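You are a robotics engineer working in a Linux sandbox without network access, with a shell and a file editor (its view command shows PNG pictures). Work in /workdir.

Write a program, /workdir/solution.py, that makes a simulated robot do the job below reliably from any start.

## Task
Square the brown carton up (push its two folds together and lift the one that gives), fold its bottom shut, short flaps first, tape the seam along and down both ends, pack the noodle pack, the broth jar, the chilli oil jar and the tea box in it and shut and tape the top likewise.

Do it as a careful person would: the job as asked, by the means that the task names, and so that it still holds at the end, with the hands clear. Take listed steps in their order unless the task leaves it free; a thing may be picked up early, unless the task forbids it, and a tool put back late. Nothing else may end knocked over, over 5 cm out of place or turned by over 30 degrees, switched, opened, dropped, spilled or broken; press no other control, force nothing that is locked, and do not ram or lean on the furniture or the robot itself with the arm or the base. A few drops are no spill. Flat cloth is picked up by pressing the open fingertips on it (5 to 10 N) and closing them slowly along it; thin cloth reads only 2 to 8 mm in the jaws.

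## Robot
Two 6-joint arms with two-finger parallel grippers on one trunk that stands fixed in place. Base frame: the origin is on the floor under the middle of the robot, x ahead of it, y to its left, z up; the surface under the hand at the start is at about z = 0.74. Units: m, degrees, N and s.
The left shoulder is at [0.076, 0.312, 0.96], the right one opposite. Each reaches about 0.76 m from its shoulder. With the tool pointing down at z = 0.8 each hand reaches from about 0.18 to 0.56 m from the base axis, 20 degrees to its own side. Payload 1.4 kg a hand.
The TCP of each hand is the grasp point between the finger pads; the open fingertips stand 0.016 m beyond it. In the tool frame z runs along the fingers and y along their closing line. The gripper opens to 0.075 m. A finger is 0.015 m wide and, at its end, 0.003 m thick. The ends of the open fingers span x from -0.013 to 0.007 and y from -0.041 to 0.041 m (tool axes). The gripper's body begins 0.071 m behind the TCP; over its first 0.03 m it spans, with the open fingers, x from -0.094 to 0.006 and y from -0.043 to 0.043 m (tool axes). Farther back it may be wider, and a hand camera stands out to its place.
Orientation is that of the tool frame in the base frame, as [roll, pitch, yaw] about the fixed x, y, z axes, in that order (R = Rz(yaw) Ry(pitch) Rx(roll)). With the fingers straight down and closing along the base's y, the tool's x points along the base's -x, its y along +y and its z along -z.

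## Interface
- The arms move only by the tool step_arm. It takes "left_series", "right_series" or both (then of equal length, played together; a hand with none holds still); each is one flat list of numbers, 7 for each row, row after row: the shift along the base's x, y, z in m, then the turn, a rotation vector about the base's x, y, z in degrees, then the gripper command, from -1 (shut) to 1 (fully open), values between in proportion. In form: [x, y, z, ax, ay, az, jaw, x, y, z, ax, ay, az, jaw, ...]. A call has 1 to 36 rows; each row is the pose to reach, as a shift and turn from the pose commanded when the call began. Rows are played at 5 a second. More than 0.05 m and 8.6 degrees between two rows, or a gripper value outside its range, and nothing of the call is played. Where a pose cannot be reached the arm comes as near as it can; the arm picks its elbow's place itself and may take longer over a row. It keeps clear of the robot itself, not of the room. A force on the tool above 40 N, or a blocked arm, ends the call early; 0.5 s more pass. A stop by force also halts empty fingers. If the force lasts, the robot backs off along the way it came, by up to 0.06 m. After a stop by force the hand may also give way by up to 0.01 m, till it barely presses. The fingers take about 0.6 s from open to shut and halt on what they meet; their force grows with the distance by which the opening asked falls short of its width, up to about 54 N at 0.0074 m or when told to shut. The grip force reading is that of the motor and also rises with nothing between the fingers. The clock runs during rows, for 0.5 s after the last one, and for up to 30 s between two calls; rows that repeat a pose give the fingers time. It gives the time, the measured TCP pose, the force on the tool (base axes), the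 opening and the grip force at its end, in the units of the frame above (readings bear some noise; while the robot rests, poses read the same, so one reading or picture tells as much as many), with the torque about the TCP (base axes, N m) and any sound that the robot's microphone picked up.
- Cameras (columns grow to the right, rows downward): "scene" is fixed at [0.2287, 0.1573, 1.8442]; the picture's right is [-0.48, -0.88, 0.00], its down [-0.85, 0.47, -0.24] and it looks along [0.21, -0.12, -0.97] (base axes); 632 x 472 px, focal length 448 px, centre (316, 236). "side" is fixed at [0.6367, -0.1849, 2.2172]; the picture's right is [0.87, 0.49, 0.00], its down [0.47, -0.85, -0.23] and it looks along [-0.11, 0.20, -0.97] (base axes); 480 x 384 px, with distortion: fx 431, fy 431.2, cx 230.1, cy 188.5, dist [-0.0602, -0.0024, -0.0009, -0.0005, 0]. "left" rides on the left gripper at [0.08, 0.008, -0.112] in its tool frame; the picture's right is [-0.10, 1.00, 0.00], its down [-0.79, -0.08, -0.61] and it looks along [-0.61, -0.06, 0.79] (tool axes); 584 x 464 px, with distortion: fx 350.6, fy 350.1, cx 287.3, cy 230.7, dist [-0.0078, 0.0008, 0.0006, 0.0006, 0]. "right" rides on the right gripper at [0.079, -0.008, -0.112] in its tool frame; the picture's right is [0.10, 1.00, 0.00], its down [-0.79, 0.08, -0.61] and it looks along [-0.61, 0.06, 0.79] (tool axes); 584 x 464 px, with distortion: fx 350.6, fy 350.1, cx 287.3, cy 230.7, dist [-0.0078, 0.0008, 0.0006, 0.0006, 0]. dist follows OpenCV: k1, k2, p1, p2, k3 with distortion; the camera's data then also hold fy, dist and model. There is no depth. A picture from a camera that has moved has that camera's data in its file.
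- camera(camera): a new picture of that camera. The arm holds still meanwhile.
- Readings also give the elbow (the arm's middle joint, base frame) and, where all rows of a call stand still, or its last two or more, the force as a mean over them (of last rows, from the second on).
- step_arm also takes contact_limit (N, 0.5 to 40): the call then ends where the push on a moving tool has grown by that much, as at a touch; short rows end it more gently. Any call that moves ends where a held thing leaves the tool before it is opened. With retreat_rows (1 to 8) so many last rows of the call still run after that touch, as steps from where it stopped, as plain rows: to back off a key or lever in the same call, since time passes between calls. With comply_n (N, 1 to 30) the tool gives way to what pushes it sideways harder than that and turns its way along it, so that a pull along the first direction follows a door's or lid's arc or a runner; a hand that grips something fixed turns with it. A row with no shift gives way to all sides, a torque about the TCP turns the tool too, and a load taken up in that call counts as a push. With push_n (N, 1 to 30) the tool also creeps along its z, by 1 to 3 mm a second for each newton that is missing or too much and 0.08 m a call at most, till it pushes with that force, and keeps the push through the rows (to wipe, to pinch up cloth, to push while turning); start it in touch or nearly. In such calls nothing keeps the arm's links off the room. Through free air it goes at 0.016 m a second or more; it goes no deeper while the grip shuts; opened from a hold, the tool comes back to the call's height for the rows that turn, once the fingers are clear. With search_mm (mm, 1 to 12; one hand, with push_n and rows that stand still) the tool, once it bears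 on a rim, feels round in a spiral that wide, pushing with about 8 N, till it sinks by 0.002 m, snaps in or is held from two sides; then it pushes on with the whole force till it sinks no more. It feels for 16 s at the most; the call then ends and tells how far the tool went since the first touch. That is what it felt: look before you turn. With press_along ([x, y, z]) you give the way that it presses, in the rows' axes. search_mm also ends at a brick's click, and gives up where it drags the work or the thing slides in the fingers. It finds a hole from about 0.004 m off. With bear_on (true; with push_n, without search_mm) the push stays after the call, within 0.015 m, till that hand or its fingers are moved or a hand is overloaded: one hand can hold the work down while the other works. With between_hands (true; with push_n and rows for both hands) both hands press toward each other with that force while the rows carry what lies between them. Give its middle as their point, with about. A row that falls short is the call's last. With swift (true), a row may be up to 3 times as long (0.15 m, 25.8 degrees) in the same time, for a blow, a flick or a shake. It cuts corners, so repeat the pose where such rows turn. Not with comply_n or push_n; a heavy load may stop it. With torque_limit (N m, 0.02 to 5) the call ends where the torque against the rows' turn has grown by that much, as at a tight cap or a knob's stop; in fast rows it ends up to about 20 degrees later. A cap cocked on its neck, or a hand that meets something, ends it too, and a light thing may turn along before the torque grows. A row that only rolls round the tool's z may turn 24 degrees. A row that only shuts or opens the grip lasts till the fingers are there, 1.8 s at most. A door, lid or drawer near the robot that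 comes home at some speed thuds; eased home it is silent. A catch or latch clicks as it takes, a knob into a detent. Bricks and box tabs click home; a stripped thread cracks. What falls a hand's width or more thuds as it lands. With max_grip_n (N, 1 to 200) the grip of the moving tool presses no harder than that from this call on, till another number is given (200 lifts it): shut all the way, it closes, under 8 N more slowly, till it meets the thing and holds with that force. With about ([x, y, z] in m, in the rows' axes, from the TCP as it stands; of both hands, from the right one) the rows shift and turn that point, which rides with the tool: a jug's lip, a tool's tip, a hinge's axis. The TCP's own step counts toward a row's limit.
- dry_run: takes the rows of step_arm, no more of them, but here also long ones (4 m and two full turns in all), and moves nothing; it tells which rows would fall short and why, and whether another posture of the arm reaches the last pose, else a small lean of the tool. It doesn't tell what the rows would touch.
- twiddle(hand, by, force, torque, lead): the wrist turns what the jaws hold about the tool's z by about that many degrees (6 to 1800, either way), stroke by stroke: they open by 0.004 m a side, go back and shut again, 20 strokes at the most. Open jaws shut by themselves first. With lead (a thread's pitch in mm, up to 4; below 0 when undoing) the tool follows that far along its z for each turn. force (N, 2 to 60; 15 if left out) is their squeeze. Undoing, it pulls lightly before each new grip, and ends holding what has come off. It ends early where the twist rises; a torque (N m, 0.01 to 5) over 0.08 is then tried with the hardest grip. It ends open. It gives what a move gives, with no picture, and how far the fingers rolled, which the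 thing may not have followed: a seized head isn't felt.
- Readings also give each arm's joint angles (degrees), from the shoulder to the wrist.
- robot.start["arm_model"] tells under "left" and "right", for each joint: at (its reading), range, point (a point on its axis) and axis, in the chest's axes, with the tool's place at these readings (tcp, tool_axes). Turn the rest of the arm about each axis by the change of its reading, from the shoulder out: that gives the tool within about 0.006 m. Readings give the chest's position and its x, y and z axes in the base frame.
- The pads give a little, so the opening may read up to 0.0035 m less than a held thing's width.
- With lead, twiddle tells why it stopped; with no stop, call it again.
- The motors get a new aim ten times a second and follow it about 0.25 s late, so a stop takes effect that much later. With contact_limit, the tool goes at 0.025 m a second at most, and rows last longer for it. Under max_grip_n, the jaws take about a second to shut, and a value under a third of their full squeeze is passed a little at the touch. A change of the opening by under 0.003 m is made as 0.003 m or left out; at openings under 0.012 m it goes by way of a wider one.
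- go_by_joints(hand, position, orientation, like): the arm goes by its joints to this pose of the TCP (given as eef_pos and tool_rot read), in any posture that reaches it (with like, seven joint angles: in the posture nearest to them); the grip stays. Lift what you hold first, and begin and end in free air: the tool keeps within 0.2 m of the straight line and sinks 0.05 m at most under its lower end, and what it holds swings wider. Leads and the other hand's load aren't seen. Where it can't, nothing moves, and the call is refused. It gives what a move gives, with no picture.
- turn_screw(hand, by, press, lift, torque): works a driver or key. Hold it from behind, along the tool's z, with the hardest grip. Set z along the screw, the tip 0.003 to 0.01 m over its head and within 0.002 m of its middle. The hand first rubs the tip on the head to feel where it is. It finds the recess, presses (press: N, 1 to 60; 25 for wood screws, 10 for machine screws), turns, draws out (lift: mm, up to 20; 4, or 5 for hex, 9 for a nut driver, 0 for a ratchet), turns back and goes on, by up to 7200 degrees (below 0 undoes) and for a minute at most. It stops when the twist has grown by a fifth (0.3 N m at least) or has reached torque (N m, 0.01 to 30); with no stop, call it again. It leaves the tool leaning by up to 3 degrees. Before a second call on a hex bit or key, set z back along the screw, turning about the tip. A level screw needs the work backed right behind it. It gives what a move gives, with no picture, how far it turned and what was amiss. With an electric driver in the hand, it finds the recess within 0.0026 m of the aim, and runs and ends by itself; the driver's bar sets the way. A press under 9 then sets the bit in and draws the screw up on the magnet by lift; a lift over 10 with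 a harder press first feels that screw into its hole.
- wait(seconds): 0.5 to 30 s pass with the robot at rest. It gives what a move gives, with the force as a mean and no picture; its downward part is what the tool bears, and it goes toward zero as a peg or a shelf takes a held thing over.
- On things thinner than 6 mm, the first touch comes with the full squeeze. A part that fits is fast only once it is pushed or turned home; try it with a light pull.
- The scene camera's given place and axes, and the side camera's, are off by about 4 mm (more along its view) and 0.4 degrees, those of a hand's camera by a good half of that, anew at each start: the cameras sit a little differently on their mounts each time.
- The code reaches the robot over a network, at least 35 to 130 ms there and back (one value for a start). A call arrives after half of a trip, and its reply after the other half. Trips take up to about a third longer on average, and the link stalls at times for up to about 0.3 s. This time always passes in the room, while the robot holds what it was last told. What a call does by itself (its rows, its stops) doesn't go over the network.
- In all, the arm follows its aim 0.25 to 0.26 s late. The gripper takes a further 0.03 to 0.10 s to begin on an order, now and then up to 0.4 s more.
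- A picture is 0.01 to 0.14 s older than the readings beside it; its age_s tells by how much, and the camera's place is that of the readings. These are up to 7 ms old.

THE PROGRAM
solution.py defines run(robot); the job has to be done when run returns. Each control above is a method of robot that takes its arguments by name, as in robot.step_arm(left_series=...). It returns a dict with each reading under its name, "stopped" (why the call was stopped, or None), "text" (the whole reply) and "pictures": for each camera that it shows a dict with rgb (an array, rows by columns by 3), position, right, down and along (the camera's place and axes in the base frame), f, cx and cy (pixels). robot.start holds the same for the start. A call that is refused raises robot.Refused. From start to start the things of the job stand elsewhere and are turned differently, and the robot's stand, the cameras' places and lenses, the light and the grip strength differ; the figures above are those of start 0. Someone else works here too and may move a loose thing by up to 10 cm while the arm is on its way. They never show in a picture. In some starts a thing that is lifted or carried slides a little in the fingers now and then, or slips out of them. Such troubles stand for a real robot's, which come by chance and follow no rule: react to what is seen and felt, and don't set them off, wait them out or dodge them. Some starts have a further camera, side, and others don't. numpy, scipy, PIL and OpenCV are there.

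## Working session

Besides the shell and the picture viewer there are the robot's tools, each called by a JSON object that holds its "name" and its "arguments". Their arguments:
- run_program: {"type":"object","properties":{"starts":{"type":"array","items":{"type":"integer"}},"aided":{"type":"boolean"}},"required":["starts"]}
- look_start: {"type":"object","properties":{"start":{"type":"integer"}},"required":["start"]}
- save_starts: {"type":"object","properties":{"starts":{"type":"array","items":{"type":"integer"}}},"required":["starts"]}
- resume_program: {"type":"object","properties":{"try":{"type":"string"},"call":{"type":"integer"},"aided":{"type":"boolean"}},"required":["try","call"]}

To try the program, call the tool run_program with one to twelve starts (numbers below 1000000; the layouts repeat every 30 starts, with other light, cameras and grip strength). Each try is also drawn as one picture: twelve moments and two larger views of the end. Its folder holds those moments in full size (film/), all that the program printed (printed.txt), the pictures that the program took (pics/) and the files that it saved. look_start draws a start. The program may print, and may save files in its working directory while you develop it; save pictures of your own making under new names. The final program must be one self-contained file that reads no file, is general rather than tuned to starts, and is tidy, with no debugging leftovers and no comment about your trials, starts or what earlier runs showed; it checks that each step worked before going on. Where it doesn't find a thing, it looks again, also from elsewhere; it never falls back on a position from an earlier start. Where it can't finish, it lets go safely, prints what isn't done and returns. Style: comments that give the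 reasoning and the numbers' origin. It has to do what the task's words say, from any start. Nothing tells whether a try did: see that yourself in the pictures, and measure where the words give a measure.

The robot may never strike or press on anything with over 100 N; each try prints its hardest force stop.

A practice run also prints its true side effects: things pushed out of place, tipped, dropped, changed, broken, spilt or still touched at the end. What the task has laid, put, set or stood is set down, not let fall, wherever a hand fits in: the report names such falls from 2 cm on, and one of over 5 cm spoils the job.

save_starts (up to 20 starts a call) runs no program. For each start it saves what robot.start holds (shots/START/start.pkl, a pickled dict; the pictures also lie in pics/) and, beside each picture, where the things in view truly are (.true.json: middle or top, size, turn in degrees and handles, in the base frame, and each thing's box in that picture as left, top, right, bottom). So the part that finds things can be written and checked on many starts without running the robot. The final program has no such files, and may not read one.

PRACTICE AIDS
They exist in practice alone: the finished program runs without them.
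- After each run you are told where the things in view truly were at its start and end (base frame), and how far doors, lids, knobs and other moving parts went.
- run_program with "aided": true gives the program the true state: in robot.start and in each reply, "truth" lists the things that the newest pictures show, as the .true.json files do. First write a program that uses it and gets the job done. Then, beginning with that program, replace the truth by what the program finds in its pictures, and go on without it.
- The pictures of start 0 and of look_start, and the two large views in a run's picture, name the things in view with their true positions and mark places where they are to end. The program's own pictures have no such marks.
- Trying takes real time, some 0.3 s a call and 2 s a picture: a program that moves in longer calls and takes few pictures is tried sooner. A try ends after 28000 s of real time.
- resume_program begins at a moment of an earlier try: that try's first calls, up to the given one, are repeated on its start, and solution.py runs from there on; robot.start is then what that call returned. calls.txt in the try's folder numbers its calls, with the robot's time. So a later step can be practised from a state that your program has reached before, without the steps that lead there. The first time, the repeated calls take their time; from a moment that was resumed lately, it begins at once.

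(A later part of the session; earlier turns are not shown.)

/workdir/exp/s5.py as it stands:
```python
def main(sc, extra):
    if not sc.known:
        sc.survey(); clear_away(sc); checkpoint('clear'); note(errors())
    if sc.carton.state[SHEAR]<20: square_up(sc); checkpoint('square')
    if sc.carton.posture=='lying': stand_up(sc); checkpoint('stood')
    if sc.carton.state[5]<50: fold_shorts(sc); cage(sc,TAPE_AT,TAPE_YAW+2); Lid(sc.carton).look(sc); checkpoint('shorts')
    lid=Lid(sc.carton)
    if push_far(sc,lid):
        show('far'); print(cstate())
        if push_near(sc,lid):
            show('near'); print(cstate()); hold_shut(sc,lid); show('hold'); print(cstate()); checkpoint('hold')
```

```bash
cd /workdir; ls; wc -l src/*.py exp/s5.py
```

```text
__pycache__
build.sh
dev
exp
mk
old
pics
runs
shots
solution.py
src
start0
   185 src/a_geom.py
   290 src/b_motion.py
   191 src/c_shapes.py
   386 src/d_vision.py
   104 src/dev.py
   124 src/e_plan.py
   238 src/f_scene.py
   262 src/g_handle.py
   195 src/h_carton.py
   162 src/i_fold.py
    11 exp/s5.py
  2148 total
```

```bash
cd /workdir; cat src/b_motion.py src/i_fold.py exp/s5.py
```

```text
# ---------------------------------------------------------------- moving


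class Stuck(Exception):
    """A step cannot be done."""


class Lost(Stuck):
    """A thing is not where, or not as, it should be."""


class Slipped(Stuck):
    """A hand has lost what it held."""


class Hand:
    """One arm: where it is meant to be, and what is commanded to get it there.

    Joint angles are kept as the robot reads them, places as they truly are. The command leads
    the wanted angles by the friction's lag and by the bend that the wanted push needs, so a path
    is given as places and forces of a working point of the tool.
    """

    def __init__(self, rig, side):
        self.rig, self.side, self.sign = rig, side, SIDE[side]
        self.error = np.zeros(len(ARM_SPREAD))
        self.jaw = opening(self.width)
        self.point = TIP
        self.load = (0.0, TCP)      # the weight held, and where in the tool's axes it hangs
        self.held = None
        self.adopt()

    def adopt(self):
        """Take the measured pose as the commanded one, as the robot does after a stop."""
        self.cmd, self.q = self.read, self.measured
        self.lead, self.sag, self.push = np.zeros(6), np.zeros(6), np.zeros(3)

    def droop(self, q):
        """Degrees by which the load bends the joints."""
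        return np.degrees(self.load[0] * jacobian(self.side, q, self.load[1])[2] / SPRING)

    def pose(self, q):
        return true_pose(self.side, q, self.error, self.load)

    def solve(self, p, R):
        """Read joint angles that truly bring the TCP to a pose, or None."""
        back = turn(-self.error[9:12])
        base = mount(self.side)
        q = ik(self.side, base + back @ (p - base - self.error[6:9] / 1000), back @ R)
        return None if q is None else q - joint_error(self.side, q - self.error[:6], self.error, self.load)

    @property
    def read(self):
        r = self.rig.reading
        R = Rotation.from_euler('xyz', r[self.side + '_tool_rot'], degrees=True).as_matrix()
        return np.array(r[self.side + '_eef_pos'], float), R

    @property
    def measured(self):
        """Joint angles from the pose's reading, which is finer than their own."""
        q = ik(self.side, *self.read)
        return np.delete(self.rig.reading[self.side + '_joint angles'], 2) if q is None else q

    @property
    def tcp(self):
        return self.pose(self.measured)

    @property
    def at(self):
        """Measured place of the working point."""
        p, R = self.tcp
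        return p + R @ self.point

    @property
    def aim(self):
        """Wanted place of the working point."""
        p, R = self.pose(self.q)
        return p + R @ self.point

    @property
    def R(self):
        return self.pose(self.q)[1]

    @property
    def width(self):
        return self.rig.reading[self.side + '_width']

    @property
    def holds(self):
        """Whether the jaws, told to shut, are kept apart by something."""
        return self.width > 0.012

    @property
    def force(self):
        """What the working point pushes with, from the joints' bend."""
        q = self.measured
        torque = SPRING * np.radians(ik(self.side, *self.cmd) - q - self.lead - self.droop(q))
        return np.linalg.lstsq(jacobian(self.side, q, self.point).T, torque, rcond=None)[0]

    def joints(self, p, R):
        """Joint angles that bring the working point to p; at the edge of reach the tool leans."""
        q = self.solve(p - R @ self.point, R)
        if q is not None and (LIMITS[0] <= q).all() and (q <= LIMITS[1]).all():
            return q

        def miss(q):
            there, axes = self.pose(q)
            return np.r_[5000 * (there + axes @ self.point - p), turn_of(axes @ R.T)]
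        first = np.clip(self.q if q is None else q, LIMITS[0] + 0.1, LIMITS[1] - 0.1)
        fit = least_squares(miss, first, bounds=LIMITS, xtol=1e-5)
        if norm(fit.fun) > 40:
            raise Stuck(f'the {self.side} arm does not reach {np.round(p, 3)}')
        return fit.x

    def path(self, *stops):
        """A function of time giving (joints, push, jaw) along the stops, and its duration."""
        legs, q, p, R, push, jaw = [], self.q, self.aim, self.R, self.push, self.jaw
        for s in stops:
            if s.q is None:
                p1, R1 = p if s.p is None else s.p, R if s.R is None else s.R
                swing = None
            else:
                p1, R1 = self.pose(s.q)
                p1 = p1 + R1 @ self.point
                swing = (self.joints(p, R) if q is None else q, s.q)
            push1 = push if s.push is None else np.asarray(s.push, float)
            jaw = jaw if s.jaw is None else s.jaw
            rv = turn_of(R1 @ R.T)
            time = s.time or max(0.2, norm(p1 - p) / s.speed, norm(rv) / s.spin,
                                 norm(push1 - push) / 15)
            legs.append((time, p, p1, R, rv, push, push1, jaw, swing))
            q, p, R, push = s.q, p1, R1, push1

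        def sample(t):
            for leg in legs:
                if t <= leg[0] + 1e-6 or leg is legs[-1]:
                    break
                t -= leg[0]
            time, p0, p1, R0, rv, f0, f1, jaw, swing = leg
            k = min(1.0, t / time)
            if swing:
                q = swing[0] + k * (swing[1] - swing[0])
            else:
                q = self.joints(p0 + k * (p1 - p0), turn(k * rv) @ R0)
            return q, f0 + k * (f1 - f0), jaw
        return sample, sum(leg[0] for leg in legs)

    def command(self, q, push, lead, sag):
        J = jacobian(self.side, q, self.point)
        bend = J.T @ push / SPRING
        # With the tool 0.1 m behind its command at a light push, the robot takes the arm for blocked.
        most = max(0.088, 0.006 * norm(push))
        bend = np.degrees(bend) * most / max(most, norm(J @ bend))
        q = np.clip(q + bend + lead + sag, RANGE[:, 0] + 0.7, RANGE[:, 1] - 0.7)
        return fk(self.side, q)

    def rows(self, samples):
        """States (joints, push, jaw, lead, sag, commanded pose) for the samples of a path."""
        out, last, lead = [], self.q, self.lead
        missing = self.sag - self.droop(self.q)         # a new load is taken up over a few rows
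        for q, push, jaw in samples:
            lead = np.clip(lead + 4 * (q - last), -np.maximum(STICK, -lead), np.maximum(STICK, lead))
            missing = missing * max(0.0, 1 - 3 / (abs(missing).sum() + 1e-9))
            sag = self.droop(q) + missing
            out.append((q, push, jaw, lead, sag, self.command(q, push, lead, sag)))
            last = q
        return out

    def bridge(self, row):
        """Rows that lead from where a stop has left the arm to a row of its path."""
        self.cmd = p, R = self.read
        shift, twist = row[-1][0] - p, turn_of(row[-1][1] @ R.T)
        return [(*row[:-1], (p + k * shift, turn(k * twist) @ R)) for k in np.linspace(0, 1, 7)[1:-1]]

    def go(self, *stops, **how):
        return self.rig.go({self: stops}, **how)


class To:
    """A stop on a path: a pose, or joint angles to swing to; what is left out stays as it was."""

    def __init__(self, p=None, R=None, push=None, jaw=None, speed=0.15, spin=35, time=None, q=None):
        self.p, self.R, self.push, self.jaw, self.q = p, R, push, jaw, q
        self.speed, self.spin, self.time = speed, spin, time


def opening(width):
    """The jaw command for an opening in m."""
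    return float(np.clip(width / 0.0375 - 1, -1, 1))


class Rig:
    """The robot with its two hands."""

    def __init__(self, robot):
        self.robot, self.reading = robot, robot.start
        self.hands = self.left, self.right = Hand(self, 'left'), Hand(self, 'right')
        self.heard = ''             # the replies to the last path, which name its sounds

    def go(self, paths, rest=0.2, **options):
        """Play the hands' paths together; False if the robot stopped them."""
        plans = {h: h.path(*stops) for h, stops in paths.items()}
        duration = max(t for _, t in plans.values())
        count = int(np.ceil(duration * 5 - 1e-6))
        for _ in range(8):
            times = duration * np.arange(1, count + 1) / count
            rows = {h: h.rows([f(t) for t in times]) for h, (f, _) in plans.items()}
            excess = max(self.longest_step(h, r) for h, r in rows.items())
            if excess <= 1:
                break
            count = int(np.ceil(count * min(excess * 1.05, 2)))
        else:
            raise Stuck('a path is too abrupt for the arm')
        still = int(round(rest * 5))
        return self.play({h: r + r[-1:] * still for h, r in rows.items()}, **options)

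    @staticmethod
    def longest_step(hand, rows):
        """The longest step between rows, as a share of what the robot takes (0.05 m, 8.6 degrees)."""
        poses = [hand.cmd] + [r[-1] for r in rows]
        return max(max(norm(b[0] - a[0]) / 0.048, norm(turn_of(b[1] @ a[1].T)) / 8.2)
                   for a, b in zip(poses, poses[1:]))

    def play(self, rows, **options):
        self.heard = ''
        while all(rows.values()):
            # A call's turns count from its start, so it must not turn by half a circle or more.
            count = min(36, *map(len, rows.values()))
            while any(norm(turn_of(row[-1][1] @ h.cmd[1].T)) > 150 for h, r in rows.items() for row in r[:count]):
                count -= 1
            series = {}
            for h, r in rows.items():
                p0, R0 = h.cmd
                series[h.side + '_series'] = [float(x) for _, _, jaw, _, _, (p, R) in r[:count]
                                              for x in (*(p - p0), *turn_of(R @ R0.T), jaw)]
                h.q, h.push, h.jaw, h.lead, h.sag, h.cmd = r[count - 1]
            self.reading = self.robot.step_arm(**series, **options)
            self.heard += self.reading['text']
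            stop = self.reading['stopped'] or ''
            false_alarm = any(f'({h.side} hand): the held thing left' in stop and not h.held for h in rows)
            if false_alarm:
                # The robot takes card that was between open fingers for a load: go on from there.
                count = min(count, int(re.search(r'row (\d+)', stop)[1])) - 1
                rows = {h: r[:count] + h.bridge(r[count]) + r[count:] for h, r in rows.items()}
            elif stop or 'out of reach' in self.reading['text']:
                for h in rows:
                    h.adopt() if stop else self.retake(h)
                return False
            rows = {h: r[count:] for h, r in rows.items()}
        return True

    def retake(self, hand):
        """After a row fell short the commanded pose is not known, so the measured one is ordered."""
        hand.adopt()
        with contextlib.suppress(self.robot.Refused):
            self.reading = self.robot.go_by_joints(
                hand=hand.side, position=list(self.reading[hand.side + '_eef_pos']),
                orientation=list(self.reading[hand.side + '_tool_rot']), like=list(self.reading[hand.side + '_joint angles']))

    def settle(self, *hands, within=0.002, tries=3):
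        """In free air: nudge each joint that friction left short until the point is in place."""
        for _ in range(tries):
            rows = {}
            for h in hands:
                if norm(h.at - h.aim) > within:
                    miss = h.q - h.measured
                    same_way = miss * h.lead > 0
                    lead = np.where(same_way, h.lead + miss, np.sign(miss) * STICK * 0.9)
                    lead = np.clip(np.where(abs(miss) > 0.12, lead, h.lead), -3, 3)
                    rows[h] = [(h.q, h.push, h.jaw, lead, h.sag, h.command(h.q, h.push, lead, h.sag))] * 2
            if not rows or not self.play(rows):
                return

    def insist(self):
        """Both hands slide something: they push on sideways until their points are in place."""
        for _ in range(3):
            misses = np.array([level(h.aim - h.at) for h in self.hands])
            # How far apart they are is up to the thing.
            between = unit(level(self.left.at - self.right.at))
            misses -= np.outer((0.5, -0.5), (misses[0] - misses[1]) @ between * between)
            if np.linalg.norm(misses, axis=1).max() < 0.005:
                return
            # Sideways the arms give by 7 mm a newton.
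            self.go({h: [To(push=h.push + miss / 0.007, time=0.4)] for h, miss in zip(self.hands, misses)}, rest=0.4)

    def wait(self, seconds):
        self.reading = self.robot.wait(seconds=seconds)


# ---------------------------------------------------------------- folding


class Lid:
    """The upper end of the standing carton, where it was last seen."""

    def __init__(self, carton):
        self.carton = carton
        self.along, self.across = seam(carton)
        self.middle = carton.centre + HINGE[1] * Z

    def at(self, along, across, up):
        """A place by its distances from the middle of the shut short flaps."""
        return self.middle + along * self.along + across * self.across + up * Z

    def flap(self, out):
        """Where the carton's state has the angle of the flap on one side."""
        sides = np.array([-Z, X, Z, -X]) @ self.carton.pose()[1].T
        return (BOTTOM if self.carton.posture == 'bottom up' else TOP) + int((sides @ out).argmax())

    def angles(self, out):
        """The angles of the flap on one side and of the one that faces it."""
        return self.carton.state[[self.flap(out), self.flap(-out)]]

    def expect(self, angle, *sides):
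        self.carton.state[[self.flap(out) for out in sides]] = angle

    def look(self, scene):
        """See the carton and the angles of these flaps anew."""
        watch(scene, **{'bottom' if self.carton.posture == 'bottom up' else 'top': 12})
        return Lid(self.carton)


class Flap:
    """The way of a fingertip that folds a flap.

    It is given by a place on the hinge, the level way out from the carton, and a function of the
    flap's angle that gives the tool's axes. Toward the end, the tip may slide along the hinge.
    """

    def __init__(self, hinge, out, axes, slide=0):
        self.hinge, self.out, self.axes, self.slide = hinge, out, axes, slide

    def turned(self, angle):
        return turn(angle * cross(self.out, Z))

    def pose(self, angle, gap=0.005, radius=0.056):
        """The tip runs on the outer face, 14 mm from the flap's edge."""
        return (self.hinge + self.slide * np.interp(angle, (25, 80), (0, 1))
                + self.turned(angle) @ (radius * Z + gap * self.out), self.axes(angle))

    def place(self, p):
        """How far in from the hinge and above it a point is."""
        return (self.hinge - p) @ self.out, p[2] - self.hinge[2]

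    def way_out(self, angle):
        """The tip follows the flap as it springs back, and leaves."""
        back = np.linspace(angle - 12, 0.4 * angle, 4)
        return [To(*self.pose(a), push=0 * Z, speed=0.05) for a in back] + [
            To(self.pose(back[-1])[0] + 0.03 * Z + 0.07 * self.out)]


def crease(scene, flaps, until, push):
    """Hands that are at their flaps fold them up to an angle; gives the angle reached.

    Push has the force with which each hand starts. A hand that has no flap holds against the other.
    """
    rig, now = scene.rig, 0
    rig.go({h: [To(*flap.pose(0, 0.012), speed=0.06)] for h, flap in flaps.items()}, rest=0)
    for _ in range(int(until / 14) + 4):
        goal = min(now + 14, until)
        if not rig.go({h: [To(*flaps[h].pose(goal) if h in flaps else (), push=push[h], speed=0.04)] for h in push}):
            break
        inward, up = np.mean([flap.place(h.at) for h, flap in flaps.items()], 0)
        radius = np.hypot(inward, up)
        now = np.degrees(np.arctan2(inward, up) + np.arctan(0.005 / radius))
        TRACE.append(f'{now:.0f}:'+'/'.join(f'{norm(h.force):.0f}' for h in push)); note(*[np.round(x,1) for h in push for x in (h.force,1000*(h.at-h.aim))],cstate()[-50:])
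        # Each step starts from the force that the last one took, so the soft arms do not lag.
        for h in push:
            force = flaps[h].turned(10) @ h.force if h in flaps else h.force
            push[h] = force * min(1, 12 / norm(force))
        if now > until - 6 or radius < 0.035:
            # A little more force takes them to their ends, however the carton has slid.
            rig.go({h: [To(*flap.pose(until), push=h.force - 3 * flap.turned(until) @ flap.out, time=0.8)]
                    for h, flap in flaps.items()})
            break
    note(*TRACE); TRACE.clear()
    return now


def fold_shorts(scene):
    """Both hands fold the short flaps together, so that their pushes balance.

    A flap stays at 0.6 of the angle at which it was held for 10 s. At the bottom they go to their
    creases' end, to stay shut; at the top the goods are in the way.
    """
    carton = scene.carton
    until = 152 if carton.posture == 'bottom up' else 100
    for _ in range(3):
        for tolerance in (3, 8, 10):
            askew = carton.state[SHEAR] - 90
            if abs(askew) < tolerance and norm(level(carton.centre - FOLD_AT)) < 0.03 and abs(heading(seam(carton)[0]) - 90) < 12:
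                break
            cage(scene, FOLD_AT, 90, 1 if askew > 0 else -1)
            carton.state[SHEAR] = 90
            watch(scene, shear=10)
        lid = Lid(carton)
        # The open tube falls flat again at the least push. So the hands start nearly level, where
        # their tips have friction, and push along the diagonal that squares it.
        aside = 0.025 * (carton.posture == 'bottom up' and carton.state[SHEAR] < 92)
        flaps = {h: Flap(lid.at(h.sign * HALF[1], -h.sign * aside, 0), h.sign * lid.along,
                         lambda a, h=h: leaning(h.sign * lid.along, np.interp(a, (0, 55, 100, 150), (70, 42, 36, 19))))
                 for h in scene.hands}
        scene.left.point = scene.right.point = TIP
        scene.reach({h: flap.pose(0, 0.035) for h, flap in flaps.items()}, jaw=opening(0.04))
        angle = crease(scene, flaps, until, {h: 3 * unit(lid.middle - flap.hinge) - 0.5 * Z for h, flap in flaps.items()})
        scene.rig.wait(10)
        note(cstate())
        scene.rig.go({h: flap.way_out(angle) for h, flap in flaps.items()})
        carton.state[SHEAR] = 90    # the flaps between the walls keep them square from now on
        lid.expect(0.6 * angle, lid.along, -lid.along)
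        if min(lid.look(scene).angles(lid.along)) > 40 and angle > until - 12:
            return
    raise Stuck('the short flaps do not stay folded')


def near_flap(lid):
    """The right hand's way on the near long flap: in line with the left hand, then aside from it."""
    return Flap(lid.at(0.02, -HALF[0], 0.004), -lid.across,
                lambda a: leaning(Rz(a / 8) @ -lid.across, 58 - a / 4, Rz(-a / 5) @ -lid.across), -0.055 * lid.along)


def push_far(scene, lid):
    """The left hand folds the far flap while the right one backs the carton at the near one's root."""
    left, right = scene.hands
    near = near_flap(lid)
    far = Flap(lid.at(0.02, HALF[0], 0.004), lid.across,
               lambda a: tool(-Z - (0.6 - a / 150) * lid.across - 0.8 * lid.along, lid.along))
    left.point = right.point = TIP
    scene.reach({left: far.pose(0, 0.04), right: near.pose(0, 0.035, 0.028)}, jaw=-1)
    right.go(To(*near.pose(0, 0.003, 0.028), speed=0.05), rest=0)
    return crease(scene, {left: far}, 90, {left: -4 * lid.across, right: 4 * lid.across}) > 75


def push_near(scene, lid):
    """The left hand clamps the carton by its far flap, and the right one folds the near flap."""
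    left, right = scene.hands
    near = near_flap(lid)
    left.go(To(lid.at(0.045, 0.026, 0.006), leaning(lid.along, 38), push=-20 * Z, time=1))
    right.go(To(right.at, push=0 * Z, time=0.4), To(*near.pose(0, 0.02), speed=0.08), rest=0)
    return crease(scene, {right: near}, 90, {right: 3 * lid.across}) > 75


def hold_shut(scene, lid):
    """The left hand, which is on the far flap, spreads over both; the right one lets go."""
    left, right = scene.hands
    left.go(To(push=-5 * Z), To(lid.at(0.05, 0, 0.005), leaning(lid.along, 38), jaw=opening(0.034), time=1.5), To(push=-14 * Z))
    back_off(scene, {right: 0.04 * Z - 0.06 * lid.across - 0.03 * lid.along})
    lid.expect(90, lid.along, -lid.along, lid.across, -lid.across)


TRACE=[]
def main(sc, extra):
    if not sc.known:
        sc.survey(); clear_away(sc); checkpoint('clear'); note(errors())
    if sc.carton.state[SHEAR]<20: square_up(sc); checkpoint('square')
    if sc.carton.posture=='lying': stand_up(sc); checkpoint('stood')
    if sc.carton.state[5]<50: fold_shorts(sc); cage(sc,TAPE_AT,TAPE_YAW+2); Lid(sc.carton).look(sc); checkpoint('shorts')
    lid=Lid(sc.carton)
    if push_far(sc,lid):
        show('far'); print(cstate())
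        if push_near(sc,lid):
            show('near'); print(cstate()); hold_shut(sc,lid); show('hold'); print(cstate()); checkpoint('hold')
```

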